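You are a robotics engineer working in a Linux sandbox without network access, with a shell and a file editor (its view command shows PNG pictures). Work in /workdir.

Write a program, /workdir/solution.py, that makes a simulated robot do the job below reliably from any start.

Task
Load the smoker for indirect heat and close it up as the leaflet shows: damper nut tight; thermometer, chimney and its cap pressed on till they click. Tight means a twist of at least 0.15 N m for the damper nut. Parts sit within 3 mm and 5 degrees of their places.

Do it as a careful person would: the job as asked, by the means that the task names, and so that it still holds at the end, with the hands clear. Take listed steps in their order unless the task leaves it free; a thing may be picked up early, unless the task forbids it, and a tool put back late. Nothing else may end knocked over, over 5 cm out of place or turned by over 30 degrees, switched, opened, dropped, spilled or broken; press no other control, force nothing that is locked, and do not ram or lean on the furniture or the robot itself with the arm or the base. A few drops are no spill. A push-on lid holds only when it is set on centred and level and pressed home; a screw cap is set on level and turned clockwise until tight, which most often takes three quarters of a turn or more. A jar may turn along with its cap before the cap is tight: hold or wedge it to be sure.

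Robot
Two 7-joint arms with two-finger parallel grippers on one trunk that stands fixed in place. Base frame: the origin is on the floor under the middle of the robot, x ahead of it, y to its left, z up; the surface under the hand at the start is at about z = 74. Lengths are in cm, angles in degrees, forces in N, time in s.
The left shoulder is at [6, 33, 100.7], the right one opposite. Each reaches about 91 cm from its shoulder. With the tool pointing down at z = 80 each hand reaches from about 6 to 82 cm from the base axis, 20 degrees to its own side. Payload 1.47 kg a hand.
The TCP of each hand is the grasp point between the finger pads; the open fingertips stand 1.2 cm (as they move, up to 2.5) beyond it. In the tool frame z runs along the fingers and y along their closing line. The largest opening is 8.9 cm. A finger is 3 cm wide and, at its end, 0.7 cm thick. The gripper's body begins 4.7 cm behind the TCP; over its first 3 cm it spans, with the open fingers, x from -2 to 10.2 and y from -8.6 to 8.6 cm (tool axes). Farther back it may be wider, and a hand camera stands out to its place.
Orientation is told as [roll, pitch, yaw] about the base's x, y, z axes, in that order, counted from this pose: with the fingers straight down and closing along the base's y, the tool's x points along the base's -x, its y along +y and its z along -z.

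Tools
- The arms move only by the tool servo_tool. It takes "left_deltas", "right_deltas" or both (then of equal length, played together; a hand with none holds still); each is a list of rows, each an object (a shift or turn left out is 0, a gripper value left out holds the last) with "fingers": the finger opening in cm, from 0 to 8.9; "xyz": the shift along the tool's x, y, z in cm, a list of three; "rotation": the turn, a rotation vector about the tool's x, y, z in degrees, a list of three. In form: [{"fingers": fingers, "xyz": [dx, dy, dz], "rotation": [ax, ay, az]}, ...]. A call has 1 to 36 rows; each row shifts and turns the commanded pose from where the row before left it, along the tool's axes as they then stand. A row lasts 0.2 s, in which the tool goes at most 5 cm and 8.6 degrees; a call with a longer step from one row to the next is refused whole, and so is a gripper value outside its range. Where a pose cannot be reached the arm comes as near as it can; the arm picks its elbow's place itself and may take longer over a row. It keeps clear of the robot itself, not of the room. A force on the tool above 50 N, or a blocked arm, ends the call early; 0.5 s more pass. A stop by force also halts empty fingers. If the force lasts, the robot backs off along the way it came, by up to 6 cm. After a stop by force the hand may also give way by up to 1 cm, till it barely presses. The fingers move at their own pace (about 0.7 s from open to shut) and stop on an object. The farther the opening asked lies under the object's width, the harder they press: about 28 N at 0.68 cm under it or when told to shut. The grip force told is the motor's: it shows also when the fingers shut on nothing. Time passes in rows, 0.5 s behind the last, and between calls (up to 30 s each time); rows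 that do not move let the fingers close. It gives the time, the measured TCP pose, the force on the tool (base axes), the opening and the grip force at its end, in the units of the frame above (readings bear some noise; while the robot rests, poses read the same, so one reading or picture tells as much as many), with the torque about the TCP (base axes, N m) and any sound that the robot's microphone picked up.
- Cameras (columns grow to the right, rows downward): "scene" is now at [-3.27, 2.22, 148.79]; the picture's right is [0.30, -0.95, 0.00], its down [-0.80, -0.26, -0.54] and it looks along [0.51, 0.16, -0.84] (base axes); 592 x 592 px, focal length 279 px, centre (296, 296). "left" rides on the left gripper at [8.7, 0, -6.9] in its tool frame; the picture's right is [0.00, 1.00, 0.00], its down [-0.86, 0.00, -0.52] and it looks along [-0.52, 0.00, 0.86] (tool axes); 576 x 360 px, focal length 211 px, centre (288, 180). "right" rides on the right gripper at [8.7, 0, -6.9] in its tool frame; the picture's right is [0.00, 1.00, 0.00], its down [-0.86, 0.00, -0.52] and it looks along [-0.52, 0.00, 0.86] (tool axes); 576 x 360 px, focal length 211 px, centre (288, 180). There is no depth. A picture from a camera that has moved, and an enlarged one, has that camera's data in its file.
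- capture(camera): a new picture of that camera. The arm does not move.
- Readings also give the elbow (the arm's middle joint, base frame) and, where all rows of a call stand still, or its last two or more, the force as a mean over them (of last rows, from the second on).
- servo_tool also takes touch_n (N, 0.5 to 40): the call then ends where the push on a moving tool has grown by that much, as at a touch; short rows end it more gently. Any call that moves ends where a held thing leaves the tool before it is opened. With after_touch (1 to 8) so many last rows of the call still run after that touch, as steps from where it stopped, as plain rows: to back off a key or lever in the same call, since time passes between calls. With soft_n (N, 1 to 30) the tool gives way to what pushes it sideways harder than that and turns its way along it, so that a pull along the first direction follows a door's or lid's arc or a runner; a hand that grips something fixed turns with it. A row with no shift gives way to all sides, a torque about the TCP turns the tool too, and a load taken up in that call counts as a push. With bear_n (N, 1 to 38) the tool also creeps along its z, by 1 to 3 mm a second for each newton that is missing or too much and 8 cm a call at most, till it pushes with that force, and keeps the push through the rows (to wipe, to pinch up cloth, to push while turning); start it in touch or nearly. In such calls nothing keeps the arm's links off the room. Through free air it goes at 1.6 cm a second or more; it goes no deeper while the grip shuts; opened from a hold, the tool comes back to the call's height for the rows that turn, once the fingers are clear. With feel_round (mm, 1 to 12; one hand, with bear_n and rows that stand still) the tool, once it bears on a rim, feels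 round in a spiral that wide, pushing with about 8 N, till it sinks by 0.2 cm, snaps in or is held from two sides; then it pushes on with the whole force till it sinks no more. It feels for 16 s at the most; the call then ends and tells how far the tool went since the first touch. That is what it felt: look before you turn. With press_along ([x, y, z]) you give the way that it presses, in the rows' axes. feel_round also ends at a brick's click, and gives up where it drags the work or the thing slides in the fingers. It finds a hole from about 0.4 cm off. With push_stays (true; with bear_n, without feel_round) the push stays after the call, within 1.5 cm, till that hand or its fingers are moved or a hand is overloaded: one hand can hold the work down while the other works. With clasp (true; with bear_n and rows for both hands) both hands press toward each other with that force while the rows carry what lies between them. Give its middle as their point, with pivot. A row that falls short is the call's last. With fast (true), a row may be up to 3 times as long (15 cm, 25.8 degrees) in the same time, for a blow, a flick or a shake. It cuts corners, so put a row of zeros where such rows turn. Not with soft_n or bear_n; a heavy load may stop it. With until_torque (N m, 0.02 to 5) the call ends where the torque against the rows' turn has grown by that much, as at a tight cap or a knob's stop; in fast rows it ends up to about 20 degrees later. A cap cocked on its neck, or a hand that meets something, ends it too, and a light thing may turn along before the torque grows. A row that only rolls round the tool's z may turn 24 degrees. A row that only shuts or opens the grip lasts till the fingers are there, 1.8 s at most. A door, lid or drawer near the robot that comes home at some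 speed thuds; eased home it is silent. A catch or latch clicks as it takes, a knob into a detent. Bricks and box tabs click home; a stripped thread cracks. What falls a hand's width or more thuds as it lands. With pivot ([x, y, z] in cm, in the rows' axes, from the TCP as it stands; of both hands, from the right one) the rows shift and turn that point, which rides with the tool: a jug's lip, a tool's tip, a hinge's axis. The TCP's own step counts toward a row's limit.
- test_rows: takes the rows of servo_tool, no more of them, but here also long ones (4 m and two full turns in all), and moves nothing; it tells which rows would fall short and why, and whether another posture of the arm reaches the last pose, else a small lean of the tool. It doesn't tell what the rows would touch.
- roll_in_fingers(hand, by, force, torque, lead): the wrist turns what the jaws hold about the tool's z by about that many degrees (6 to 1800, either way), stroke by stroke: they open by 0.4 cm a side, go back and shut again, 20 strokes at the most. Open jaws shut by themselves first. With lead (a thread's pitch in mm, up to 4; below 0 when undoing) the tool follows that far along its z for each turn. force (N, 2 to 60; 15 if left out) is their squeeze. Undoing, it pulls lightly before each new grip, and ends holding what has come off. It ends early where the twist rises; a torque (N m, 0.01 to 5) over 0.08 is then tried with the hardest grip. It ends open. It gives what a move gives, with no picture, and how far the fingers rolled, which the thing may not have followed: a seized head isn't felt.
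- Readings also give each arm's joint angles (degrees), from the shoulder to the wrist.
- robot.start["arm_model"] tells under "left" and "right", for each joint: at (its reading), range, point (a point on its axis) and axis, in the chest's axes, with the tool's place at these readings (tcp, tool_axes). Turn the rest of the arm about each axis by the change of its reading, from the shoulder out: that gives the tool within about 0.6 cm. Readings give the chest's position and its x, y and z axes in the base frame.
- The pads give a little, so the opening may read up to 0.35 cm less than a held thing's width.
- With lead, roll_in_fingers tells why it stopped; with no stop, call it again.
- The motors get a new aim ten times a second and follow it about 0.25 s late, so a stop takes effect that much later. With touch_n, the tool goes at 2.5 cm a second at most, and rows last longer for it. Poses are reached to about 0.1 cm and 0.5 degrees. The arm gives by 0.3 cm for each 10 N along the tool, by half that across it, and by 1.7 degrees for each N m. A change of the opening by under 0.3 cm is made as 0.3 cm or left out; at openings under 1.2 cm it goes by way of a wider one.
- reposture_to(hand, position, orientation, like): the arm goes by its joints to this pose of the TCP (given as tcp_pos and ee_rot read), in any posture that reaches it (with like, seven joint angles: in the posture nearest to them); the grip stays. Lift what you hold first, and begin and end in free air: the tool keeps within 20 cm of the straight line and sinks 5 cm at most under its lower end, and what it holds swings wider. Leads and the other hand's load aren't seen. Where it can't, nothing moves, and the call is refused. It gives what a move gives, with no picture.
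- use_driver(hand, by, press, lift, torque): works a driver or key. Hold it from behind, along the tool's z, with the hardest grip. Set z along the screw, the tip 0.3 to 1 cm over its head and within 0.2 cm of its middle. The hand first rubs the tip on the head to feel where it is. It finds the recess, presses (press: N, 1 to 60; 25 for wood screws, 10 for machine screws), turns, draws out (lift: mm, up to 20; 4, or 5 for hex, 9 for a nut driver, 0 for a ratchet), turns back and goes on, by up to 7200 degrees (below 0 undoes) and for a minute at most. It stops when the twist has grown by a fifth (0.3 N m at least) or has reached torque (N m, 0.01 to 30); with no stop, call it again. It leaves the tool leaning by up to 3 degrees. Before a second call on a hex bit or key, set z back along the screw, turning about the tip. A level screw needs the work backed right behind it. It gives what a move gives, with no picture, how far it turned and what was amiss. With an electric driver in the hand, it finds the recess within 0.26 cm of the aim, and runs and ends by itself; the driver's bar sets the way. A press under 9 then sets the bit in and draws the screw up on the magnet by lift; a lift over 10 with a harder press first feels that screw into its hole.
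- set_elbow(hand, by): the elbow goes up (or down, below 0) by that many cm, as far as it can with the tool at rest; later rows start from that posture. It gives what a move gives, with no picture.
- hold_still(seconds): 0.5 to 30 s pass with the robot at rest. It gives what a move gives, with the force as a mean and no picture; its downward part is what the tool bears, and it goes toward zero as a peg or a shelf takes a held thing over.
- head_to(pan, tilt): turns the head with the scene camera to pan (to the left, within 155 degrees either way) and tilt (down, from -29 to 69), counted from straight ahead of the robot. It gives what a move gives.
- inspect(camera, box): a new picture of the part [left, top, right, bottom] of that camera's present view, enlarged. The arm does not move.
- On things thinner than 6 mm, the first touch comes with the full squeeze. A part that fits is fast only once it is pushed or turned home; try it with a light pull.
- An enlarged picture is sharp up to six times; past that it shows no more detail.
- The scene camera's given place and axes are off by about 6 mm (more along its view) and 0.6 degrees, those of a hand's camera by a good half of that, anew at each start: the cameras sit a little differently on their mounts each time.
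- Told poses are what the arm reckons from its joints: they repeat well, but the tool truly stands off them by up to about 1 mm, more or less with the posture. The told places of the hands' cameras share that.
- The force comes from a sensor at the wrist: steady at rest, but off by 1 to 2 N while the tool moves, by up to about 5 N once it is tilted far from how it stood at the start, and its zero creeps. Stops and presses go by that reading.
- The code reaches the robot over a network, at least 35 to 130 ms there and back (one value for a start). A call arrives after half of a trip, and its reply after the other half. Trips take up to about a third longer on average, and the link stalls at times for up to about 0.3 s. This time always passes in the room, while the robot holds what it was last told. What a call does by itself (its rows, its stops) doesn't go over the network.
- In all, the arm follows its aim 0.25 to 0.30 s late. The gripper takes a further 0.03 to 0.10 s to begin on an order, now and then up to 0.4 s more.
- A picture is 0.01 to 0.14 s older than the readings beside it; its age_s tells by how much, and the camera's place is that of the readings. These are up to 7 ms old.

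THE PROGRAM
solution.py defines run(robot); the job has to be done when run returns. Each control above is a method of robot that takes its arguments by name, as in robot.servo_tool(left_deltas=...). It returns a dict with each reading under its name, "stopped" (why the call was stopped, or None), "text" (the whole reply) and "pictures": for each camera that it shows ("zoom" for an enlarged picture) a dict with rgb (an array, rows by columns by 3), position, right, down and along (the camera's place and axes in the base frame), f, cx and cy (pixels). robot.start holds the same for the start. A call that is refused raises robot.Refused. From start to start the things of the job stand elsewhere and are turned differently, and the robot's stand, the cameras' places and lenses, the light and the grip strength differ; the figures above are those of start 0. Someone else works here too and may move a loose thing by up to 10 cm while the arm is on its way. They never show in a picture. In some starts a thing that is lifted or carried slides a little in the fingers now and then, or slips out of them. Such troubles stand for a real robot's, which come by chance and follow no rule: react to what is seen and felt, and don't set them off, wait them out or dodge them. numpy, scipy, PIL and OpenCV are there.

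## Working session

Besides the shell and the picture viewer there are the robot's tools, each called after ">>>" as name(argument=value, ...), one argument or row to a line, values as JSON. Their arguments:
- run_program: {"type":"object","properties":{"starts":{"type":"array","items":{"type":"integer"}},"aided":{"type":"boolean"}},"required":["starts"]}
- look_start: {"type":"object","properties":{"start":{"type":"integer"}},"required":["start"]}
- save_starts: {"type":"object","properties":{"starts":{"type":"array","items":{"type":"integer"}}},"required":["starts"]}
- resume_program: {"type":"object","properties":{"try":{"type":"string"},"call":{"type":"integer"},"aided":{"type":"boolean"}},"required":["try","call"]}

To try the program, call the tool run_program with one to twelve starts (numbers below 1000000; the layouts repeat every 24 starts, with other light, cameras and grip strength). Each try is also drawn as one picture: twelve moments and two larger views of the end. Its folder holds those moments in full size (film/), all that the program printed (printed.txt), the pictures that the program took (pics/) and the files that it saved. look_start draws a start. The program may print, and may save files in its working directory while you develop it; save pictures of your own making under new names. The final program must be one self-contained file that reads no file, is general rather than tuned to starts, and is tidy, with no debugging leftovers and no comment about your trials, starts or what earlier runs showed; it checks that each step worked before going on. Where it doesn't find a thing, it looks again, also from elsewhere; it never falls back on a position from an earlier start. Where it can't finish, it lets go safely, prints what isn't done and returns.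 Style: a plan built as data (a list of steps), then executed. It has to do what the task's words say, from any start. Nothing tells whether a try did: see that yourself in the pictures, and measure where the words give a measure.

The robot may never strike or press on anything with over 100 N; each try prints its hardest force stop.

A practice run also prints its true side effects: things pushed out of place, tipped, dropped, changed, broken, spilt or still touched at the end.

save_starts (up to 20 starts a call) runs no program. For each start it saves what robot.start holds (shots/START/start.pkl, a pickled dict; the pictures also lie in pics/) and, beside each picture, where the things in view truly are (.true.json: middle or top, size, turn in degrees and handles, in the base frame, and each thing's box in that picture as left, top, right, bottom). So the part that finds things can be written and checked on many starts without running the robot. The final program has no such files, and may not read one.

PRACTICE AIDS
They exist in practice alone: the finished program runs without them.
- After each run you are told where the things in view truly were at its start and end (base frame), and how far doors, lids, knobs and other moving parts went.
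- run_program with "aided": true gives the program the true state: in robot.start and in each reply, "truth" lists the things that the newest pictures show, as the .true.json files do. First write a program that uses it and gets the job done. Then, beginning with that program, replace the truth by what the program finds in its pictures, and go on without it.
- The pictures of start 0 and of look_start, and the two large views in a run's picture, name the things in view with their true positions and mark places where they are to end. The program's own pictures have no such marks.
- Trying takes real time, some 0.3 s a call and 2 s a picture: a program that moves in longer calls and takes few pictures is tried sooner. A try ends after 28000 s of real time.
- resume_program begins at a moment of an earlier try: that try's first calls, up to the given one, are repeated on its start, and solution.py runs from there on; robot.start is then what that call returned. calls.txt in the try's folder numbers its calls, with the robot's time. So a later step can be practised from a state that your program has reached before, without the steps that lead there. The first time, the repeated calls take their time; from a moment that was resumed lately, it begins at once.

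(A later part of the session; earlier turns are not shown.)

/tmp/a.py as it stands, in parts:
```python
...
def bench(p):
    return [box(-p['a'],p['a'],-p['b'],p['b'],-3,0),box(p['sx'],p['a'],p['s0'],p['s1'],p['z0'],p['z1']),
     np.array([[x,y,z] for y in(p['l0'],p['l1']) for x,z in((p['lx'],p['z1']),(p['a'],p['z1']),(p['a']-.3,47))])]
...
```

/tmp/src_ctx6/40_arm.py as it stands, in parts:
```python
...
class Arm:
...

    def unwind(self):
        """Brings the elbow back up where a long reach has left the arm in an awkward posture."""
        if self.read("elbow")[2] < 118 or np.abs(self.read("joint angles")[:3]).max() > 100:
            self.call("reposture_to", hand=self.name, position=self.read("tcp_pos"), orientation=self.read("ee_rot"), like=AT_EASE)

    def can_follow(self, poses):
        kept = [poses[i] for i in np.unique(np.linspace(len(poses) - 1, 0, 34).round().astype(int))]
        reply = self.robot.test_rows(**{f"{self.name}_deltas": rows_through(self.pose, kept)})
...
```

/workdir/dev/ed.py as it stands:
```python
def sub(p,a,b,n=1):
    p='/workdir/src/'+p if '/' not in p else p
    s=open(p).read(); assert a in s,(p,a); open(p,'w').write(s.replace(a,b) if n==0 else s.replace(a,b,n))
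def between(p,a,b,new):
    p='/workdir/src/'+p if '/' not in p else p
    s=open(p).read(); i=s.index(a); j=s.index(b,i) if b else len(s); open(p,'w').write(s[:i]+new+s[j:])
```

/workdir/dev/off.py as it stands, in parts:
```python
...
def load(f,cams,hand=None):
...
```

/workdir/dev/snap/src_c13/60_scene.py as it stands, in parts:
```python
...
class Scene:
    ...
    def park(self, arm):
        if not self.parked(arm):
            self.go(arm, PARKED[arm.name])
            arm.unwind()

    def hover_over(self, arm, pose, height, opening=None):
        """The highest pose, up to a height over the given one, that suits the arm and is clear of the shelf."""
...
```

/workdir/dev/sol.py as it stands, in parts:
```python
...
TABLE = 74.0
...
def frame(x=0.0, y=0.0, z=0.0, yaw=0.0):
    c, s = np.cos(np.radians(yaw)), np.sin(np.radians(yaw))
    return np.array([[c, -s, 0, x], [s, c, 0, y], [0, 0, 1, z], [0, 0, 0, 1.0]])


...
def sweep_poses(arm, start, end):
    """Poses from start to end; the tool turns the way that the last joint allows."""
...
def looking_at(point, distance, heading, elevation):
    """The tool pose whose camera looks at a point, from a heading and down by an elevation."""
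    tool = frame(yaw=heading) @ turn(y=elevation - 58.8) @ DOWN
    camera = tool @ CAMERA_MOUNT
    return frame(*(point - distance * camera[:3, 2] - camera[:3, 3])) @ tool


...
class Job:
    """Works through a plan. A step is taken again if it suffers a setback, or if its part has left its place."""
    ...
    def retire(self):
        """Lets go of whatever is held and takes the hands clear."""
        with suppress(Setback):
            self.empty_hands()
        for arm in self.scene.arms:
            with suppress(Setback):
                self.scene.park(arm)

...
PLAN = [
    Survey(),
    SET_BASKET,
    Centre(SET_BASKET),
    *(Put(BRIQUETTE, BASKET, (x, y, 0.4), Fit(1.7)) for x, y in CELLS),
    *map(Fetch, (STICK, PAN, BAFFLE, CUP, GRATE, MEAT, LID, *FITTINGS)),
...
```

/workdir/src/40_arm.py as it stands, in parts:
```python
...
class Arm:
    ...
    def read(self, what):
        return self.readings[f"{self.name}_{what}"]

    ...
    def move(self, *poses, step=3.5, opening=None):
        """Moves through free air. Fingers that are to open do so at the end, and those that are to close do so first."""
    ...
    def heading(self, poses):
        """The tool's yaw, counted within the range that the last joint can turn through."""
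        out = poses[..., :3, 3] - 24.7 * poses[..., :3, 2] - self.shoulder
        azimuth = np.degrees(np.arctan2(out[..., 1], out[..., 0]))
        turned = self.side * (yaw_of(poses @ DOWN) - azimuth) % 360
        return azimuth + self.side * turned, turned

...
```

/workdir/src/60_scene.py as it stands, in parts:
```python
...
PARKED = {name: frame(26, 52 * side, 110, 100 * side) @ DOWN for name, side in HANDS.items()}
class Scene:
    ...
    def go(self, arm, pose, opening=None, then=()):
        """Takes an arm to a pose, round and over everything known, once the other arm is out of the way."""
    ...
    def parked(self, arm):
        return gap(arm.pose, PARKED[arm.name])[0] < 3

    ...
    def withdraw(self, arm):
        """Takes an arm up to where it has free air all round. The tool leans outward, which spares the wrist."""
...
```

```bash
cd /workdir; sed -n 1,260p src/60_scene.py
```

```text
# ------------------------------------------------------------------------------------------- scene

SEEN = 0.3                        # the least support of a thing that is where it is taken to be
LIKELY = 0.4                      # the least support that bears out a guess
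SURE = 0.5                        # the support that leaves no doubt about its pose
CLEARLY = 0.2                     # the gain in support from which a thing counts as having moved
SEARCH_ORDER = [[FIREBOX, LID], [BASKET, PAN, GRATE, BOARD, MEAT, STICK], [BAFFLE],
                [BRIQUETTE, CUP, DAMPER, NUT, THERMOMETER, PIPE, CAP]]
FLOORS = {BOARD: 0.8, FIREBOX: 2.9, PAN: 0.15, GRATE: 0.47, LID: 6.2}
PARKED = {name: frame(26, 52 * side, 110, 100 * side) @ DOWN for name, side in HANDS.items()}


class Scene:
    """What stands on the bench, and the arms that move about over it and look at it."""

    def __init__(self, robot, kinds):
        self.readings = dict(robot.start, clicks=0)
        self.arms = [Arm(robot, name, self.readings) for name in HANDS]
        self.bench = Thing(BENCH, frame(), found=False)
        self.inventory = [self.bench] + [Thing(kind, frame(), found=False) for kind in kinds]
        self.asides = cycle((0, 4, -4, 2, -2))

    @property
    def clicks(self):
        return self.readings["clicks"]

    @property
    def things(self):
        return [thing for thing in self.inventory if all(link.found for link in thing.stack)]

    @property
    def standing(self):
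        return [thing for thing in self.things if all(arm.load not in thing.stack for arm in self.arms)]

    def besides(self, thing):
        return [other for other in self.things if other is not thing]

    def covered(self, thing):
        """Whether something has been put in place over a thing."""
        return any(other.base and other not in thing.stack and other.middle[2] > thing.middle[2] + 0.5
                   and (lies_over(other.middle, thing) or lies_over(thing.middle, other)) for other in self.things)

    def relief(self, without=None):
        return Relief([thing for thing in self.standing if without not in thing.stack])

    def relocate(self, thing, pose):
        """Moves a thing in the model, and with it all that rests on it."""
        for other in self.inventory:
            if other.base is thing:
                self.relocate(other, pose @ inverse(thing.pose) @ other.pose)
        thing.pose = pose

    @contextmanager
    def supposing(self, thing, pose):
        """Has a thing at another pose in the model, for the time being."""
        real = thing.pose
        self.relocate(thing, pose)
        try:
            yield
        finally:
            self.relocate(thing, real)

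    # Getting about.

    def go(self, arm, pose, opening=None, then=()):
        """Takes an arm to a pose, round and over everything known, once the other arm is out of the way."""
        if pose is not PARKED[arm.name]:
            self.make_way(arm)
        poses = route(arm, self.relief(), arm.pose, pose, min(arm.opening, 9 if opening is None else opening), arm.load_points)
        if poses is None or not arm.can_follow([*poses, *then]):
            raise Setback(f"there is no way for the {arm.name} arm")
        arm.move(*poses, opening=opening)

    def make_way(self, arm):
        """Parks the other arm, and this one too if it has to get out of a bad posture first."""
        for other in self.arms:
            if other is not arm or arm.flipped and not arm.load:
                self.park(other)

    def parked(self, arm):
        return gap(arm.pose, PARKED[arm.name])[0] < 3

    def park(self, arm):
        if not self.parked(arm):
            try:
                self.go(arm, PARKED[arm.name])
            except Setback:
                self.withdraw(arm)
            if arm.awkward or not self.parked(arm):
                arm.ease_to(PARKED[arm.name])

    def withdraw(self, arm):
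        """Takes an arm up to where it has free air all round. The tool leans outward, which spares the wrist."""
        out, relief = unit((arm.pose[:3, 3] - arm.shoulder) * (1, 1, 0)), self.relief()
        lean = turn(*35 * np.cross(out, (0, 0, 1))) @ frame(yaw=arm.heading(arm.pose)[0])
        free = frame(*arm.shoulder + 45 * out + (0, 0, 12)) @ lean @ DOWN
        with suppress(Setback):
            arm.move(*route(arm, relief, arm.pose, free, arm.opening) or [arm.pose])
        if arm.pose[2, 3] < max(relief.top(arm.pose[:3, 3], 15) + 8, TABLE + 22):
            raise Setback(f"the {arm.name} arm is stuck")

    def hover_over(self, arm, pose, height, opening=None):
        """The highest pose, up to a height over the given one, that suits the arm and is clear of the shelf."""
        poses = np.array([raised(pose, h) for h in [*np.arange(height, HEAD_ROOM, -0.5), HEAD_ROOM]])
        fine = (arm.strain(poses) < 1.05) & (shelf_room(self.bench, poses, hand_points(opening or arm.opening)) > 1.6)
        return poses[np.argmax(fine) if fine.any() else -1]

    # Looking.

    def survey(self):
        """Looks down on the whole bench, each time from other spots, and finds whatever is not known yet."""
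        views, aside = [], next(self.asides)
        for arm, spots in zip(self.arms, ((22, 50), (-28, -2))):
            views += self.overhead(arm, [(41 + aside, y + aside, 95 * arm.side) for y in spots])
        if not self.bench.found:
            for arm in self.arms:
                arm.camera.learn_from_fingers([view for view in views if view.camera is arm.camera])
            self.bench.pose, self.bench.found = find_bench(views), True
        x, y = self.bench.pose[:2, 3]
        for arm, spots in zip(self.arms[::-1], ((-14, -38), (36, 10))):
            views += self.overhead(arm, [(x + 13 - aside, y + spot + aside, 180) for spot in spots])
        fit([self.bench], views)
        area = np.array([(x - 36, y - 60), (x + 34, y + 60)])
        self.take_stock(views, area)
        fit([thing for thing in self.standing if thing.kind in (FIREBOX, LID, BASKET, PAN, STICK) and not thing.base],
            views, self.things, calibrate=True)
        for thing in self.standing[1:]:
            if not thing.base and thing.views:
                fit([thing], thing.views, self.things, reach=0.3)
        for thing in self.inventory[1:]:
            if not thing.found or not thing.base and thing.support < LIKELY:
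                self.track_down(thing, views, area, (TABLE, TABLE + FLOORS[BOARD]))

    def overhead(self, arm, spots):
        views = []
        for x, y, heading in spots:
            pose = looking_at(np.array([x, y, TABLE]), 39, heading, 90)
            if self.bench.found:
                self.go(arm, pose, 8.9)
            else:
                arm.move(*sweep_poses(arm, arm.pose, pose), opening=8.9)
            views += [arm.look(), arm.look(block(-18, 18, -18, 18, 0, 0) + (x, y, TABLE))]
        return views

    def look_round(self, point, radius, count, wider=()):
        """Views of what lies within a radius of a point, and within any wider ones, from as many sides as asked."""
        relief, views = self.relief(), []
        poses = np.array([looking_at(point, max(22, 1.8 * radius) + farther, heading, elevation)
                          for farther, heading, elevation in product((0, 8, 18), range(0, 360, 20), (90, 75, 60, 48, 35))])
        eyes, targets = (poses @ CAMERA_MOUNT)[:, :3, 3], point + block(-1.5, 1.5, -1.5, 1.5, 0.5, 0.5)
        screens = [thing for thing in self.standing if length(thing.middle - point) > 2]
        costs = np.array([4 * hidden_by(screens, targets, eye).mean() for eye in eyes])
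        room = shelf_room(self.bench, poses, hand_points(8.9))
        costs += length(eyes - point) / 20 + (tilt_of(poses @ DOWN) / 60) ** 2 + np.interp(room, (1.4, 3), (2, 0))
        costs += angle_between(eyes - point, np.array([0, 0, 1])) > 50
        costs[(relief.hand_lift(poses, 8.9, 2) > -2) | (room < 1.4)] = np.inf
        for _ in range(count + 3):
            totals = np.array([np.where(relief.arm_lift(arm, poses) > 0, np.inf, costs + arm.effort(poses)) for arm in self.arms])
            which, index = np.unravel_index(totals.argmin(), totals.shape)
            if len(views) == count * (1 + len(wider)) or not np.isfinite(totals.min()):
                break
            costs += 3 * np.clip(1 - angle_between(eyes - point, eyes[index] - point) / 40, 0, 1)
            with suppress(Setback):
                self.go(self.arms[which], poses[index], 8.9)
                views += [self.arms[which].look(point + r * np.vstack([np.eye(3), -np.eye(3)])) for r in (radius, *wider)]
        if not views:
            raise Setback("there is nowhere to look from")
        return views

    def shows(self, views, thing):
        """Whether the views take in enough of a thing's place to tell if it is there."""
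        spans = [span.sum() for _, _, span in visible_edges(thing, views, self.things).values()]
        return max(spans, default=0) > 2.5 * thing.kind.shape.radius

    def refit(self, thing, views, spread=ON_TABLE, reach=0.7, gain=0.0):
        """Improves a thing's pose by new views. Tells whether they show it within about reach of where it was.

        Its earlier views go on counting unless the new ones clearly show it elsewhere.
        It stays as it is unless its support grows by the gain.
        """
        others, trial = self.besides(thing), Thing(thing.kind, thing.pose)
        before = support_of(trial, visible_edges(trial, views, others))
        fit([trial], views, others, spread, reach)
        thing.support = trial.support
        if trial.support < SEEN:
            return False
        if thing.views and (trial.support < before + CLEARLY or length(trial.middle - thing.middle) < 0.3):
            views, trial.pose = best_views([*thing.views, *views], thing.middle, 6), thing.pose
            fit([trial], views, others, spread, 0.3)
        thing.views = views
        if not gain or thing.support > before + gain:
            self.relocate(thing, trial.pose)
        return True

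    def take_stock(self, views, area, floors=()):
        """Forgets loose things that the views no longer show, and searches them for the missing ones."""
        for thing in self.standing[1:]:
            near = best_views(views, thing.middle, 4)
            if not thing.base and sum(self.shows([view], thing) for view in near) >= 2:
                thing.found = self.refit(thing, near)
        for kinds, least in product(SEARCH_ORDER, (0.55, 0.43, 0.33)):
            missing = [thing for thing in self.inventory if not thing.found and thing.kind in kinds]
            if missing:
                boards = [(t, TABLE + FLOORS[BOARD]) for t in self.things if t.kind is BOARD and BRIQUETTE in kinds]
                for find in search([thing.kind for thing in missing], views, self.things, area,
                                   [(self.bench, TABLE), *boards, *floors], least):
                    thing = next(thing for thing in missing if thing.kind is find.kind and not thing.found)
                    self.relocate(thing, find.pose)
                    thing.found, thing.support, thing.views = True, find.support, best_views(views, find.middle, 5)

    def floors_near(self, point, within):
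        """The level surfaces near a point, as (the thing each belongs to, height)."""
        return [(thing, thing.pose[2, 3] + FLOORS[thing.kind]) for thing in self.standing
                if thing.kind in FLOORS and length((thing.middle - point)[:2]) < thing.kind.shape.radius + within]

    def look_closely(self, thing):
        """Finds out from close by, and from several sides, just how a thing lies."""
        small = thing.kind.small
        views = self.look_round(thing.middle, thing.kind.shape.radius + 3 * small, 2 + small)
        if small:
            heights = [TABLE] + [height for _, height in self.floors_near(thing.middle, 2)]
            pose_freely(thing, views, self.besides(thing), heights)
            thing.views = views
        else:
            level = min(tilt_of(thing.pose @ flip) for flip in thing.kind.flips) < 0.1
            self.refit(thing, views, ON_TABLE if level else ANY_WAY)

    def examine(self, thing):
        """Takes a close look at a thing, and searches for it if it is not there."""
        middle = thing.middle
        self.look_closely(thing)
        if thing.support < (SEEN if thing.base else SURE):
            self.look_for(thing.stack[0])
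            if thing not in self.things or length(thing.middle - middle) > 1:
                raise Setback(f"the {thing.kind.name} is not where it was")

    def look_for(self, thing):
        """Searches round the place where a thing went missing."""
        if thing.found:
            thing.found, thing.base, thing.lost_at = False, None, thing.middle
        near, radius, relief = thing.lost_at, 13 + thing.kind.shape.radius, self.relief()
        spot = np.array([*near[:2] + next(self.asides) / 2, max(TABLE + 3, relief.top(near, 2) - 9)])
        views, area = self.look_round(spot, radius, 3), near[:2] + np.outer((-1, 1), (radius + 8,) * 2)
        self.take_stock(views, area, [floor for floor in self.floors_near(near, 12) if floor[0].kind is not BOARD])
        if not thing.found or thing.support < SURE + 0.1 * thing.kind.small:
            self.track_down(thing, views, area, np.arange(TABLE, relief.top(near, 8) + 0.5))

    def track_down(self, thing, views, area, heights):
        """Takes a close look at the likeliest places of a thing that is missing or in doubt, and keeps the best."""
        known = [other for other in self.standing if thing not in other.stack]
        guesses = [Thing(thing.kind, pose) for pose in thing.haunts if not thing.kind.small]
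        fit(guesses, views, known)
        guesses += [replace(thing)] * thing.found + hunt(thing.kind, views, known, Relief(known), area, heights)
        tried, best = [], replace(thing, support=LIKELY, found=False)
        for guess in sorted(guesses, key=lambda guess: -guess.support):
            if best.support < SURE and len(tried) < 3 and all(length(guess.middle - middle) > 2 for middle in tried):
                tried.append(guess.middle)
                self.relocate(thing, guess.pose)
                thing.found, thing.views = True, ()
                self.look_closely(thing)
```

```bash
cd /workdir; cat src/40_arm.py
```

```text
# --------------------------------------------------------------------------------------------- arm

class Lost(Setback):
    """The part has left the fingers."""


def pace(start, poses, step, angle):
    """Poses along straight lines through the given ones, at most a step and an angle apart."""
    paced = []
    for a, b in zip([start, *poses], poses):
        distance, turned = gap(a, b)
        count = max(int(np.ceil(max(distance / step, turned / angle) - 1e-6)), 1)
        paced += [between(a, b, (k + 1) / count) for k in range(count)]
    return paced


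def rows_through(start, poses):
    motions = [motion_of(inverse(a) @ b) for a, b in zip([start, *poses], poses)]
    return [{"xyz": motion[:3].tolist(), "rotation": motion[3:].tolist()} for motion in motions]


AT_EASE = [10, -50, -30, 127, -23, 97, -95]


class Arm:
    """One arm with its gripper and camera. Both arms share the latest readings."""

    def __init__(self, robot, name, readings):
        self.robot, self.name, self.side, self.readings = robot, name, HANDS[name], readings
        self.shoulder = np.add(readings["chest position"], (6, 33 * self.side, 0))
        self.camera = Camera(readings["pictures"][name]["position"] - (self.pose @ CAMERA_MOUNT)[:3, 3])
        self.load = None              # the thing in the fingers
        self.load_pose = None         # its pose in the tool frame

    def read(self, what):
        return self.readings[f"{self.name}_{what}"]

    @property
    def pose(self):
        pose = frame(*self.read("tcp_pos"))
        pose[:3, :3] = Rotation.from_euler("xyz", self.read("ee_rot"), degrees=True).as_matrix()
        return pose @ DOWN

    @property
    def opening(self):
        return max(self.read("grip_width"), 0.0)

    @property
    def load_points(self):
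        return apply(self.load_pose, self.load.kind.shape.surface) if self.load else None

    def take(self, part, pose):
        """Notes that the fingers hold a part at a pose in the tool frame."""
        self.load, self.load_pose = part, pose
        part.pose, part.base, part.views = self.pose @ pose, None, ()

    def release(self):
        self.load.trace, self.load = None, None

    def call(self, control, **arguments):
        try:
            reply = getattr(self.robot, control)(**arguments)
        except self.robot.Refused as refusal:
            raise Setback(f"the {self.name} arm refused: {refusal}") from refusal
        self.readings.update(reply)
        self.readings["clicks"] += any(sound in str(reply.get("heard")) for sound in ("snap", "click"))
        if self.load:
            self.load.pose = self.pose @ self.load_pose
        return reply

    def servo(self, rows, **options):
        """Plays the rows. Returns the reply of the call that was stopped, or else of the last."""
        for first in range(0, len(rows), 36):
            reply = self.call("servo_tool", **{f"{self.name}_deltas": rows[first:first + 36]}, **options)
            if reply["stopped"]:
                break
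        if self.load and not self.grips():
            raise Lost(f"the {self.load.kind.name} left the fingers")
        return reply

    def grips(self):
        return self.opening > 0.12 and self.read("gripper_force") > 1

    def move(self, *poses, step=3.5, opening=None):
        """Moves through free air. Fingers that are to open do so at the end, and those that are to close do so first."""
        rows = rows_through(self.pose, pace(self.pose, poses, step, 8.2)) + [{}]
        if opening is not None and abs(opening - self.opening) > 0.15:
            fingers = [{"fingers": float(opening)}, {}, {}]
            rows = fingers + rows if opening < self.opening else rows[:-1] + fingers
        reply = self.servo(rows)
        distance, angle = gap(self.pose, poses[-1])
        if reply["stopped"] or distance > 1 or angle > 4:
            raise Setback(f"the {self.name} arm did not get there: {reply['stopped'] or 'it fell short'}")

    def align(self, pose, within=0.07):
        """Moves a short way, as exactly as the arm can."""
        for _ in range(3):
            distance, angle = gap(self.pose, pose)
            if angle > 0.6:
                self.move(pose, step=1.5)
            elif distance > within:
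                self.move(frame(*(pose - self.pose)[:3, 3]) @ self.pose, step=1.5)

    def feel_to(self, pose, force, step=0.4):
        """Moves toward a pose and tells whether it met something. A long way is aimed anew near its end."""
        distance = gap(self.pose, pose)[0]
        stops = [between(pose, self.pose, 1.5 / distance), pose] if distance > 3.2 else [pose]
        return any(self.servo(rows_through(self.pose, pace(self.pose, [stop], step, 2)), touch_n=force)["stopped"]
                   for stop in stops)

    def blocked_from(self, pose):
        """Feels its way to a pose and tells whether it stayed short of it."""
        self.feel_to(pose, 4)
        return gap(self.pose, pose)[0] > 0.3

    def bear_down(self, force, rows=(), seconds=1.0, **options):
        """Presses straight down, through the rows and for some seconds more."""
        self.servo([*rows, *[{}] * round(seconds / 0.2)], bear_n=force, press_along=(-self.pose[2, :3]).tolist(), **options)

    def rub_to(self, pose, force):
        """Bears down with a force and slides, at the height it is at, to a pose that lies close by."""
        self.bear_down(force, seconds=0.6)
        level = raised(pose, self.pose[2, 3] - pose[2, 3])
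        self.bear_down(force, rows_through(self.pose, pace(self.pose, [level], 0.1, 1.5)), 0.2)
        short = frame(*(pose - self.pose)[:2, 3])
        if length(short[:2, 3]) > 0.12:
            self.bear_down(force, rows_through(self.pose, pace(self.pose, [short @ self.pose], 0.1, 1.5)), 0.2)

    def haul(self, motion):
        """Drags what is gripped through a level motion, and returns the motion that it has made.

        Under the load the arm's aim runs ahead of the tool, so it is taken back at the end.
        """
        start = aim = self.pose
        for _ in range(2):
            onward = slide(self.pose, motion @ start, (0, 0, 0)) @ aim
            if gap(aim, onward)[0] > 0.1:
                if self.servo(rows_through(aim, pace(aim, [onward], 0.3, 1)) + [{}])["stopped"]:
                    return slide(start, self.pose, (0, 0, 0))
                aim = onward
        made = slide(start, self.pose, (0, 0, 0))
        if gap(aim, made @ start)[0] > 0.2:
            self.servo(rows_through(aim, pace(aim, [made @ start], 0.5, 2)) + [{}])
        return made

    def rise(self, by):
        """Goes straight up from a press, after which the arm's aim still lies deeper than the tool."""
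        height = self.pose[2, 3] + by
        for _ in range(4):
            if self.pose[2, 3] < height - 0.4:
                self.servo(rows_through(self.pose, pace(self.pose, [raised(self.pose, by)], 0.7, 8)) + [{}])

    def set_fingers(self, opening):
        self.servo([{"fingers": float(np.clip(opening, 0, 8.9))}, {}])

    @property
    def flipped(self):
        """Whether a long reach has taken the wrist over its dead point, beyond which it has little room."""
        roll, bend = self.read("joint angles")[4:6]
        return abs(roll) > 90 and bend < -15

    @property
    def awkward(self):
        return self.flipped or self.read("elbow")[2] < 118 or np.abs(self.read("joint angles")[:3]).max() > 100

    def ease_to(self, pose):
        """Goes by the joints to a pose, and to an easy posture there. This takes much free air."""
        angles = Rotation.from_matrix((pose @ DOWN)[:3, :3]).as_euler("xyz", degrees=True)
        self.call("reposture_to", hand=self.name, position=pose[:3, 3].tolist(), orientation=angles.tolist(), like=AT_EASE)

    def can_follow(self, poses):
        kept = [poses[i] for i in np.unique(np.linspace(len(poses) - 1, 0, 34).round().astype(int))]
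        reply = self.call("test_rows", **{f"{self.name}_deltas": rows_through(self.pose, kept)})
        return f"{self.name} hand would fall short" not in reply

    def look(self, points=None):
        """A view from the hand, enlarged to the points if there are any."""
        box = np.array([0, 0, 576, 360])
        if points is not None:
            local = apply(inverse(self.pose @ CAMERA_MOUNT @ twist(self.camera.offset)), points)
            lens = self.robot.start["pictures"][self.name]
            pixels = np.clip(lens["f"] * local[:, :2] / np.maximum(local[:, 2:], 1) + box[2:] / 2, 0, box[2:])
            size = box[2:] * np.clip(((np.ptp(pixels, axis=0) + 16) / box[2:]).max(), 0.2, 1)
            corner = np.clip((pixels.min(0) + pixels.max(0) - size) / 2, 0, box[2:] - size)
            box = np.r_[corner, corner + size].round().astype(int)
        if box[2] - box[0] > 520:
            picture = self.call("capture", camera=self.name)["pictures"][self.name]
        else:
            picture = self.call("inspect", camera=self.name, box=box.tolist())["pictures"]["zoom"]
        return View(picture, self.camera, self.opening)

    def look_at(self, thing):
        shape = thing.kind.shape
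        return self.look(apply(thing.pose, shape.middle + 1.4 * (shape.hull - shape.middle)))

    def effort(self, poses):
        """What it takes the arm to go to each of the poses; infinity for those near its limits."""
        strain, turns = self.strain(poses), self.heading(poses)[0] - self.heading(self.pose)[0]
        ways = length(poses[:, :3, 3] - self.pose[:3, 3])
        return np.where(strain < 0.9, strain + ways / 60 + np.abs(turns) / 200, np.inf)

    def heading(self, poses):
        """The tool's yaw, counted within the range that the last joint can turn through."""
        out = poses[..., :3, 3] - 24.7 * poses[..., :3, 2] - self.shoulder
        azimuth = np.degrees(np.arctan2(out[..., 1], out[..., 0]))
        turned = self.side * (yaw_of(poses @ DOWN) - azimuth) % 360
        return azimuth + self.side * turned, turned

    def forearm(self, poses):
        """Where the wrist joint lies from the shoulder, and by what angle the forearm dips toward it."""
        along = poses[..., :3, 2]
        back = self.shoulder - (poses[..., :3, 3] - 24.7 * along)
        out = 7.6 * unit(back - np.sum(back * along, axis=-1, keepdims=True) * along) - back
        reach = length(out)
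        spread = np.arccos(np.clip((35.1 ** 2 + reach ** 2 - 29.8 ** 2) / (70.2 * reach), -1, 1))
        return out, np.degrees(spread - np.arcsin(out[..., 2] / reach)) + 12.7

    def links(self, poses):
        """Points in the middle of the wrist's motor and of the forearm, taken to hang low, as arrays of x, y and z."""
        out, dip = self.forearm(poses)
        back = unit(np.c_[-unit(out[:, :2]), np.tan(np.radians(np.clip(dip / 2, -80, 60)))])
        across = unit(np.cross(poses[:, :3, 2], back))
        return np.transpose(self.shoulder + out + [-5 * across, 5 * across, 0 * back, 7 * back, 14 * back, 21 * back])

    def strain(self, poses):
        """How hard the poses are for the arm: nothing when they are easy, 1 at the limit of what is safe."""
        along, (out, dip) = poses[..., :3, 2], self.forearm(poses)
        reach = length(out)
        bend = np.degrees(np.arctan2(-along[..., 2], np.sum(along[..., :2] * unit(out[..., :2]), axis=-1))) - dip
        return np.max([np.zeros_like(reach), (reach - 56) / 7, (22 - reach) / 8, (15 - bend) / 40,
                       (np.abs(self.heading(poses)[1] - 176) - 125) / 42], axis=0)
```

```bash
cd /workdir; grep -n "def find_parts" -A75 src/80_job.py; grep -n "^def run" -B75 -A25 src/80_job.py | tail -110
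```

```text
377-        for spot in [on_rim, inside] * 3:
378-            arm.move(raised(arm.pose, on_rim[2, 3] + 0.8 - arm.pose[2, 3]), step=0.7)
379-            arm.align(raised(spot, arm.pose[2, 3] - spot[2, 3]))
380-            if not arm.feel_to(raised(spot, -0.6), 2.5, 0.08):
381-                break
382-            heights.append(arm.pose[2, 3])
383-            if len(heights) > 2 and abs(heights[-1] - heights[-3]) < 0.035:
384-                depth = abs(heights[-2] - (heights[-1] + heights[-3]) / 2)
385-                if abs(depth - self.deepest) < 0.2:
386-                    return depth
387-        raise Setback(f"the {self.cap.part.name} does not sit steadily on it")
388-
389-
390-@dataclass(frozen=True, eq=False)
391-class Press:
392-    part: Kind
393-
394-    def __str__(self):
395-        return f"press the {self.part.name} home"
396-
397-    def perform(self, job):
398-        part = job.the(self.part)
399-        if not part.fast:
400-            clicks, part.base.views = job.scene.clicks, ()
401-            topmost = max((thing for thing in job.scene.things if length((thing.middle - part.middle)[:2]) < 1),
402-                          key=lambda thing: thing.middle[2])
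403-            with job.handler.touching(topmost, topmost.kind.straddle) as arm:
404-                for force in (16, 26, 36):
405-                    if job.scene.clicks == clicks:
406-                        arm.bear_down(force)
407-            if job.scene.clicks == clicks:
408-                raise Setback(f"the {self.part.name} did not click")
409-            part.fast = True
410-        return part
411-
412-
413-CELLS = ((-2.62, 5.03), (-2.62, -5.03), (-2.62, 0), (2.62, 0), (2.62, 5.03), (2.62, -5.03))
414-FITTINGS = DAMPER, NUT, THERMOMETER, PIPE, CAP
415-DEEP = Fit(6.9, slack=1.5)
416-SET_BASKET = Put(BASKET, FIREBOX, (-7.2, 0, 2.9), DEEP)
417-SET_PAN = Put(PAN, FIREBOX, (7.2, 0, 2.9), DEEP)
418-SET_BAFFLE = Put(BAFFLE, FIREBOX, (0, 0, 2.9), DEEP._replace(slot=True))
419-SET_CAP = Put(CAP, LID, (8.8, 4, 6.2 + PIPE_LENGTH - 0.96), Fit(1.0, pin=True))
420-PLAN = [
421-    Survey(),
422-    SET_BASKET,
423-    Centre(SET_BASKET),
424-    *(Put(BRIQUETTE, BASKET, (x, y, 0.4), Fit(1.7)) for x, y in CELLS),
425-    *map(Fetch, (STICK, PAN, BAFFLE, CUP, GRATE, MEAT, LID, *FITTINGS)),
426-    Settle(),
427-    Centre(SET_BASKET),
428-    *(Put(STICK, BASKET, (x, 0, 3.2), Fit(slack=1.2)) for x in (-2.62, 2.62)),
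429-    SET_PAN,
430-    Centre(SET_PAN),
431-    SET_BAFFLE,
432-    Centre(SET_BAFFLE),
433-    Put(CUP, FIREBOX, (16.33, 0, 4.25), Fit(2.35, detour=(0.5, 0))),
434-    Put(GRATE, FIREBOX, (0, 0, 9.8), Fit(2.5)),
435-    Put(MEAT, FIREBOX, (7.2, 0, 10.27)),
436-    *map(Fetch, FITTINGS),
437-    Settle(),
438-    Put(LID, FIREBOX, (0, 0, 11.5), Fit(0.8)),
439-    Put(DAMPER, LID, (-7.5, 0, 6.2), Fit(2.1, pin=True)),
440-    Put(NUT, LID, (-7.5, 0, 7.45), Fit(0.85, pin=True)),
441-    Tighten(NUT, torque=0.22, lead=1),
442-    Put(THERMOMETER, LID, (6.6, -4.2, 7), Fit(1.2, pin=True)),
443-    Press(THERMOMETER),
444-    Put(PIPE, LID, (8.8, 4, 6.2), Fit(1.3, pin=True, max_tilt=50)),
445-    TryOn(PIPE, SET_CAP, deepest=0.83),
446-    Press(PIPE),
447-    SET_CAP,
448-    Press(CAP),
449-]
450-
451-
452:def run(robot):
453-    job = Job(robot, PLAN)
454-    try:
455-        job.work()
456-    finally:
457-        job.retire()
458-        for task in dict.fromkeys(map(str, job.left)):
459-            print(f"Not done: {task}.")
```

```bash
cd /workdir; grep -n "def sweep_poses" -A22 src/50_planning.py; grep -n "heading(" src/*.py; cat > /tmp/st.py <<'E'
import pickle,glob,numpy as np
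fs=sorted(glob.glob('/workdir/shots/*/start.pkl'),key=lambda f:int(f.split('/')[-2]))+sorted(glob.glob('/workdir/runs/03[789]*/start0.pkl'))
for f in fs:
    s=pickle.load(open(f,'rb'))
    if not isinstance(s,dict): print(type(s)); continue
    o=[]
    for n,sd in (('left',1),('right',-1)):
        p=np.array(s[n+'_tcp_pos']); az=np.degrees(np.arctan2(p[1]-33*sd,p[0]-6))
        o.append(f"{n} {p.round(0)} turned {sd*(s[n+'_ee_rot'][2]-az):6.1f} J {np.round(s[n+'_joint angles']).astype(int)}")
    print(f.split('/')[-2],*o)
E
python /tmp/st.py; grep -n "class Job" -A95 src/80_job.py
```

```text
65:def sweep_poses(arm, start, end):
66-    """Poses from start to end; the tool turns the way that the last joint allows."""
67-    yaws = [arm.heading(pose)[0] for pose in (start, end)]
68-    leans = [motion_of(pose @ DOWN @ frame(yaw=-yaw)) for pose, yaw in zip((start, end), yaws)]
69-    change = leans[1] - leans[0]
70-    count = int(max(length(change[:3]) / 2.5, np.hypot(length(change[3:]), yaws[1] - yaws[0]) / 7.5)) + 1
71-    return [twist(leans[0] + share * change) @ frame(yaw=yaws[0] + share * (yaws[1] - yaws[0])) @ DOWN
72-            for share in np.linspace(0, 1, count + 1)]
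73-
74-
75-def route(arm, relief, start, end, opening, load=None):
76-    """Poses that lead from start to end over everything known; None if there are none.
77-
78-    load holds the points of what the hand carries, in the tool frame. Where it can, a long way also clears
79-    whatever may have been put in it unseen. Where the shelf is in the way the hand first draws back to a line,
80-    and the less room there is, the closer together the poses lie.
81-    """
82-    points = np.vstack([hand_points(opening), *([] if load is None else [load[::2]])])
83-    ends = np.array([start, end])
84-    allowed, room = max(1.15, *arm.strain(ends) + 0.05), shelf_room(relief.bench, ends, points).min() - 0.1
85-    cautions = [(2, CRUISING), (2, 0), (1, 0), (0.5, 0)][0 if length((end - start)[:2, 3]) > 6 else 1:]
86-    for (margin, floor), (line, aside) in product(cautions, [(99, 0), *product((14, 8, 4, 0, -6, -12), (0, 12, -12))]):
87-        backs = [min(relief.bench.pose[0, 3] + line - pose[0, 3], 0) for pose in (start, end)]
src/40_arm.py:198:        strain, turns = self.strain(poses), self.heading(poses)[0] - self.heading(self.pose)[0]
src/40_arm.py:202:    def heading(self, poses):
src/40_arm.py:231:                       (np.abs(self.heading(poses)[1] - 176) - 125) / 42], axis=0)
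src/50_planning.py:67:    yaws = [arm.heading(pose)[0] for pose in (start, end)]
src/50_planning.py:245:                    pairs += np.abs(arm.heading(part.pose @ closing[g])[0][:, None] - arm.heading(goal @ carrying[g])[0]) / 300
src/60_scene.py:95:        lean = turn(*35 * np.cross(out, (0, 0, 1))) @ frame(yaw=arm.heading(arm.pose)[0])
src/80_job.py:334:        arm = job.handler.grip_in_place(nut, upright, lambda arm, poses: np.abs(arm.heading(poses)[1] - 130) / 40)
0 left [ 33.  21. 113.] turned   24.0 J [  54  -36  -19  119  -11   95 -142] right [ 43. -16. 103.] turned   24.4 J [  83  -22  -50  120  -17   76 -141]
1 left [ 41.  22. 103.] turned   18.1 J [  83  -38  -50  126  -28   82 -136] right [ 38. -11. 109.] turned   34.8 J [  56  -19  -18  114   -6   84 -140]
2 left [ 33.  21. 113.] turned   23.4 J [  63  -40  -24  121  -15   96 -138] right [ 38.  -8. 112.] turned   37.9 J [  43  -12   -4  105   -1   88 -141]
3 left [ 37.  14. 112.] turned   32.4 J [  60  -23  -21  112   -8   90 -140] right [ 43. -16. 105.] turned   23.9 J [  85  -24  -51  116  -18   80 -140]
4 left [ 35.  18. 110.] turned   28.0 J [  61  -32  -24  122  -12   88 -139] right [ 42. -20. 107.] turned   20.5 J [  81  -30  -47  118  -22   84 -139]
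5 left [ 44.  29. 103.] turned    6.3 J [  55  -25  -40  124  -16   76 -159] right [ 38. -11. 109.] turned   34.9 J [  56  -19  -18  116   -6   82 -140]
6 left [ 55.  34. 103.] turned   -1.3 J [-102  -29   85  103   29   80  157] right [ 45.  -9. 105.] turned   31.0 J [  26   -4    5  108    0   76 -149]
7 left [ 40.  23. 112.] turned   16.3 J [  86  -40  -45  112  -27   97 -136] right [ 44. -14. 105.] turned   26.4 J [  84  -17  -50  114  -14   78 -142]
8 left [ 39.  24. 109.] turned   14.7 J [  67  -35  -37  120  -20   89 -145] right [ 39.  -6. 107.] turned   39.4 J [  35  -11    4  111    1   80 -141]
9 left [ 41.  21. 103.] turned   19.5 J [  84  -35  -50  124  -27   81 -136] right [ 37. -12. 110.] turned   33.9 J [  54  -20  -16  115   -6   84 -141]
10 left [ 42.  26. 104.] turned   11.4 J [  57  -27  -37  126  -17   77 -153] right [ 44. -15. 106.] turned   25.6 J [  83  -19  -49  114  -15   80 -142]
11 left [ 44.  13. 105.] turned   27.2 J [  53  -10  -24  114   -4   76 -149] right [ 33. -21. 114.] turned   23.3 J [  65  -40  -25  119  -16   98 -137]
40 left [ 37.  28. 113.] turned    9.3 J [  68  -43  -36  118  -24   99 -143] right [ 38.  -7. 111.] turned   38.5 J [  40  -12   -1  107    0   85 -141]
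41 left [ 42.  33. 103.] turned   -0.4 J [-58 -36  45 128  25  80 156] right [ 39.  -3. 107.] turned   42.0 J [  38   -7    3  107    0   79 -138]
42 left [ 36.  14. 109.] turned   31.4 J [  55  -25  -18  119   -8   85 -141] right [ 37. -12. 109.] turned   33.6 J [  57  -21  -18  117   -7   83 -140]
43 left [ 36.  14. 108.] turned   31.5 J [  54  -25  -17  121   -7   83 -141] right [ 43. -27. 106.] turned    8.5 J [  88  -46  -54  118  -35   92 -138]
44 left [ 42.  19. 108.] turned   21.5 J [  38  -18  -14  115   -4   82 -154] right [ 43. -18. 107.] turned   22.0 J [  83  -28  -48  116  -20   83 -139]
45 left [ 36.  15. 112.] turned   31.0 J [  61  -26  -22  115  -10   89 -139] right [ 40. -24. 110.] turned   14.8 J [  77  -39  -42  118  -25   93 -139]
46 left [ 43.  17. 105.] turned   23.7 J [  40  -15  -14  118   -4   77 -153] right [ 42. -20. 106.] turned   19.6 J [  80  -32  -47  120  -23   84 -139]
47 left [ 41.  22. 104.] turned   17.2 J [  82  -40  -48  125  -29   84 -135] right [ 38. -10. 106.] turned   36.1 J [  48  -16  -10  118   -3   78 -141]
48 left [ 38.  27. 106.] turned   11.2 J [  80  -50  -44  127  -32   94 -134] right [ 39.  -7. 112.] turned   38.6 J [  37  -12    1  104    0   87 -142]
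49 left [ 41.  22. 104.] turned   17.8 J [  83  -39  -49  126  -28   83 -136] right [ 45. -10. 105.] turned   29.9 J [  30   -5    0  108    0   77 -150]
50 left [ 38.  27. 109.] turned   10.8 J [  82  -51  -43  122  -32   98 -133] right [ 38. -10. 113.] turned   36.2 J [  48  -15   -9  106   -2   89 -142]
51 left [ 43.  17. 106.] turned   22.9 J [  39  -16  -14  118   -4   78 -154] right [ 43. -17. 106.] turned   23.3 J [  84  -26  -50  116  -19   81 -139]
52 left [ 46.  24. 104.] turned   12.1 J [  73  -22  -52  118  -18   77 -152] right [ 37. -14. 109.] turned   32.1 J [  60  -25  -22  119   -9   84 -139]
54 left [ 38.  27. 114.] turned   10.8 J [  39  -31  -19  116   -9   94 -159] right [ 46.  -6. 103.] turned   34.2 J [  30    1    5  106    0   74 -146]
55 left [ 41.  21. 109.] turned   18.7 J [  85  -36  -48  116  -26   90 -136] right [ 44. -14. 103.] turned   26.3 J [  84  -18  -51  117  -14   75 -142]
56 left [ 46.  34. 106.] turned   -1.8 J [  65  -29  -53  116  -23   83 -161] right [ 51.  -8. 110.] turned   28.7 J [   6    9   26   86   -4   86 -148]
57 left [ 41.  22. 106.] turned   17.5 J [  83  -39  -48  122  -28   87 -136] right [ 38.  -9. 113.] turned   36.5 J [  48  -14   -9  105   -2   89 -141]
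58 left [ 40.  24. 107.] turned   15.6 J [  53  -29  -29  123  -14   83 -151] right [ 39.  -5. 110.] turned   40.0 J [  31  -10    8  105    2   85 -141]
59 left [ 36.  15. 109.] turned   31.1 J [  56  -26  -19  119   -8   85 -141] right [ 40. -23. 106.] turned   16.0 J [  76  -38  -44  124  -26   86 -139]
60 left [ 41.  22. 108.] turned   17.7 J [  84  -38  -47  118  -27   90 -136] right [ 37. -12. 107.] turned   33.9 J [  58  -22  -20  120   -7   81 -139]
037_start100 left [ 40.  23. 103.] turned   17.0 J [  82  -40  -49  128  -30   82 -135] right [ 37. -13. 108.] turned   32.8 J [  57  -23  -19  120   -7   82 -140]
037_start112 left [ 47.  47. 108.] turned  -18.5 J [-88 -19  60 107  16  83 148] right [ 46.  -2. 108.] turned   37.5 J [  26    6   13   92   -1   82 -142]
037_start115 left [ 38.  11. 111.] turned   35.3 J [  51  -18  -13  112   -4   86 -141] right [ 36. -15. 109.] turned   31.3 J [  59  -26  -22  120   -9   84 -139]
037_start121 left [ 35.  18. 113.] turned   27.3 J [  64  -33  -24  117  -13   94 -138] right [ 38.  -9. 110.] turned   37.2 J [  47  -14   -8  110   -2   84 -141]
038_start103 left [ 40.  23. 108.] turned   15.9 J [  83  -42  -46  120  -29   91 -135] right [ 45. -10. 105.] turned   30.1 J [  30   -5    0  108    0   77 -150]
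038_start104 left [ 35.  30. 111.] turned    5.3 J [  52  -44  -29  124  -19   95 -151] right [ 38.  -9. 112.] turned   37.2 J [  44  -14   -6  107   -1   87 -142]
038_start124 left [ 34.  19. 114.] turned   26.2 J [  64  -34  -24  116  -14   95 -138] right [ 38. -11. 112.] turned   34.8 J [  56  -18  -17  109   -5   89 -140]
038_start140 left [ 41.  21. 107.] turned   18.4 J [  37  -22  -15  120   -6   81 -156] right [ 41. -21. 107.] turned   18.2 J [  79  -34  -45  120  -24   86 -139]
039_start123 left [ 42.  20. 105.] turned   20.1 J [  79  -30  -46  122  -22   81 -140] right [ 44. -15. 106.] turned   25.1 J [  72  -17  -41  115  -11   78 -145]
039_start125 left [ 54.  33. 104.] turned   -0.4 J [ 101  -37  -79  104  -37   86 -152] right [ 39.  -6. 111.] turned   39.7 J [  35  -10    4  104    1   86 -141]
039_start126 left [ 39.  25. 106.] turned   14.2 J [  74  -40  -42  126  -26   87 -139] right [ 46.  -5. 104.] turned   35.3 J [  27    2    9  102    0   76 -144]
039_start129 left [ 33.  22. 114.] turned   22.9 J [  66  -41  -26  119  -16   98 -136] right [ 37. -12. 110.] turned   34.2 J [  54  -20  -16  114   -5   85 -140]
8:class Job:
9-    """Works through a plan. A step is taken again if it suffers a setback, or if its part has left its place."""
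10-
11-    def __init__(self, robot, plan):
12-        self.plan = plan
13-        self.scene = Scene(robot, [FIREBOX, BOARD] + [step.part for step in plan if isinstance(step, Put)])
14-        self.handler = Handler(self.scene)
15-        self.done = {}            # the thing that each finished step has dealt with
16-        self.tries = Counter()    # since a step was last finished
17-        self.begun = set()
18-        self.shaken = False       # whether a fall may have shifted what is in place
19-
20-    @property
21-    def left(self):
22-        return [step for step in self.plan if step not in self.done]
23-
24-    @property
25-    def retrying(self):
26-        return self.tries[self.left[0]] > 1
27-
28-    def worth_trying(self, step):
29-        return self.tries[step] < ATTEMPTS and (step not in self.begun or self.scene.readings["time_s"] < PATIENCE)
30-
31-    def work(self):
32-        while self.left and self.worth_trying(self.left[0]):
33-            self.attempt(self.left[0])
34-            self.done = {step: part for step, part in self.done.items() if not part or part.base}
35-
36-    def attempt(self, step):
37-        self.tries[step] += 1
38-        self.begun.add(step)
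39-        try:
40-            self.empty_hands()
41-            for arm in self.scene.arms:
42-                if self.tries[step] > 1 and arm.awkward:
43-                    self.scene.park(arm)
44-            if self.tries[step] % 3 == 0:
45-                self.scene.survey()
46-            self.done[step] = step.perform(self)
47-            del self.tries[step]
48-            if self.shaken and not self.the(LID).base:
49-                self.review()
50-        except Exception as setback:
51-            self.shaken |= isinstance(setback, Lost)
52-            print(f"Trying to {step}: {setback}.")
53-
54-    def review(self):
55-        """Looks whether a fall has left some other part out of its place."""
56-        scene, self.shaken = self.scene, False
57-        views = scene.look_round(self.the(FIREBOX).middle, 15, 3)
58-        for step, part in self.done.items():
59-            if isinstance(step, Put) and not scene.covered(part) and scene.shows(views, part):
60-                part.views = ()
61-                if not scene.refit(part, views, IN_PLACE, gain=0.15) and not step.fit.entry:
62-                    scene.look_for(part)
63-                elif not step.sits_well(self, part, 1.2 if part.kind is BRIQUETTE else 0.9):
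64-                    part.base = None
65-
66-    def empty_hands(self):
67-        for arm in self.scene.arms:
68-            if arm.load:
69-                self.handler.lay_down(arm)
70-
71-    def retire(self):
72-        """Lets go of whatever is held and takes the hands clear."""
73-        with suppress(Setback):
74-            self.empty_hands()
75-        for arm in self.scene.arms:
76-            with suppress(Setback):
77-                self.scene.park(arm)
78-
79-    def the(self, kind):
80-        return self.scene.find([thing for thing in self.scene.inventory if thing.kind is kind])[0]
81-
82-    def loose(self, kind):
83-        return self.scene.find([thing for thing in self.scene.inventory if thing.kind is kind and not thing.base])
84-
85-    def next_up(self, kind):
86-        """The loose parts of a kind that may be taken: not those that lie at a place, and strays in the firebox first."""
87-        puts, parts = [step for step in self.left if isinstance(step, Put) and step.part is kind], self.loose(kind)
88-        parts = [part for part in parts if not any(put.accepts(self, part) for put in puts)] or parts
89-        return [part for part in parts if part.middle[2] > TABLE + 3 and lies_over(part.middle, self.the(FIREBOX))] or parts
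90-
91-    def make_room(self, cost, urgent):
92-        """Draws the open firebox to where a cost is clearly less. Tells whether it did.
93-
94-        Sliding shifts what lies in it, so once it has been settled that is done only if it is urgent.
95-        """
96-        free = not self.the(LID).base and (urgent or self.handler.home is None)
97-        return free and self.handler.make_room(self.the(FIREBOX), cost)
98-
99-    @contextmanager
100-    def at_turn_of(self, part):
101-        """Has the model, for the time being, as it will be when a loose part's turn has come. Gives the step for it."""
102-        scene, box = self.scene, self.the(FIREBOX)
103-        loose = [thing for thing in scene.things if not thing.base]
```

```bash
cd /workdir/dev; cat > f40.py <<'E'
from ed import *
sub('40_arm.py','''    def ease_to(self, pose):''','''    def unwind(self):
        """Turns the tool about its axis, away from the end of the last joint's range."""
        last = self.read("joint angles")[6]
        if abs(last) > 135:
            self.move(self.pose @ frame(yaw=45 * self.side * np.sign(last)))

    def ease_to(self, pose):''')
sub('60_scene.py','''            else:
                arm.move(*sweep_poses(arm, arm.pose, pose), opening=8.9)''','''            else:
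                arm.unwind()
                arm.move(*sweep_poses(arm, arm.pose, pose), opening=8.9)''')
sub('60_scene.py','''        if not self.parked(arm):
            try:
                self.go(arm, PARKED[arm.name])
            except Setback:
                self.withdraw(arm)
            if arm.awkward or not self.parked(arm):
                arm.ease_to(PARKED[arm.name])
''','''        if self.parked(arm):
            return
        try:
            if self.bench.found:
                self.go(arm, PARKED[arm.name])
        except Setback:
            self.withdraw(arm)
        if arm.awkward or not self.parked(arm):
            arm.ease_to(PARKED[arm.name])
''')
E
python f40.py; cat e0.py; cat > e40.py <<'E'
def experiment(robot):
    job = Job(robot, PLAN); sc = job.scene
    for arm, spots in zip(sc.arms, ((22, 50), (-28, -2))):
        for y in spots:
            pose = looking_at(np.array([41, y, TABLE]), 39, 95 * arm.side, 90)
            print(arm.name, 'before', arm.read('joint angles'), arm.heading(arm.pose))
            arm.unwind()
            print(arm.name, 'unwound', arm.read('joint angles'), arm.heading(arm.pose))
            arm.move(*sweep_poses(arm, arm.pose, pose), opening=8.9)
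            print(arm.name, 'there', arm.read('joint angles'), arm.heading(arm.pose))
    job.retire()
    for arm in sc.arms: print(arm.name, 'parked', sc.parked(arm), arm.read('joint angles'))
E
python build.py hook.py e40.py
```

```text
2772 lines
```

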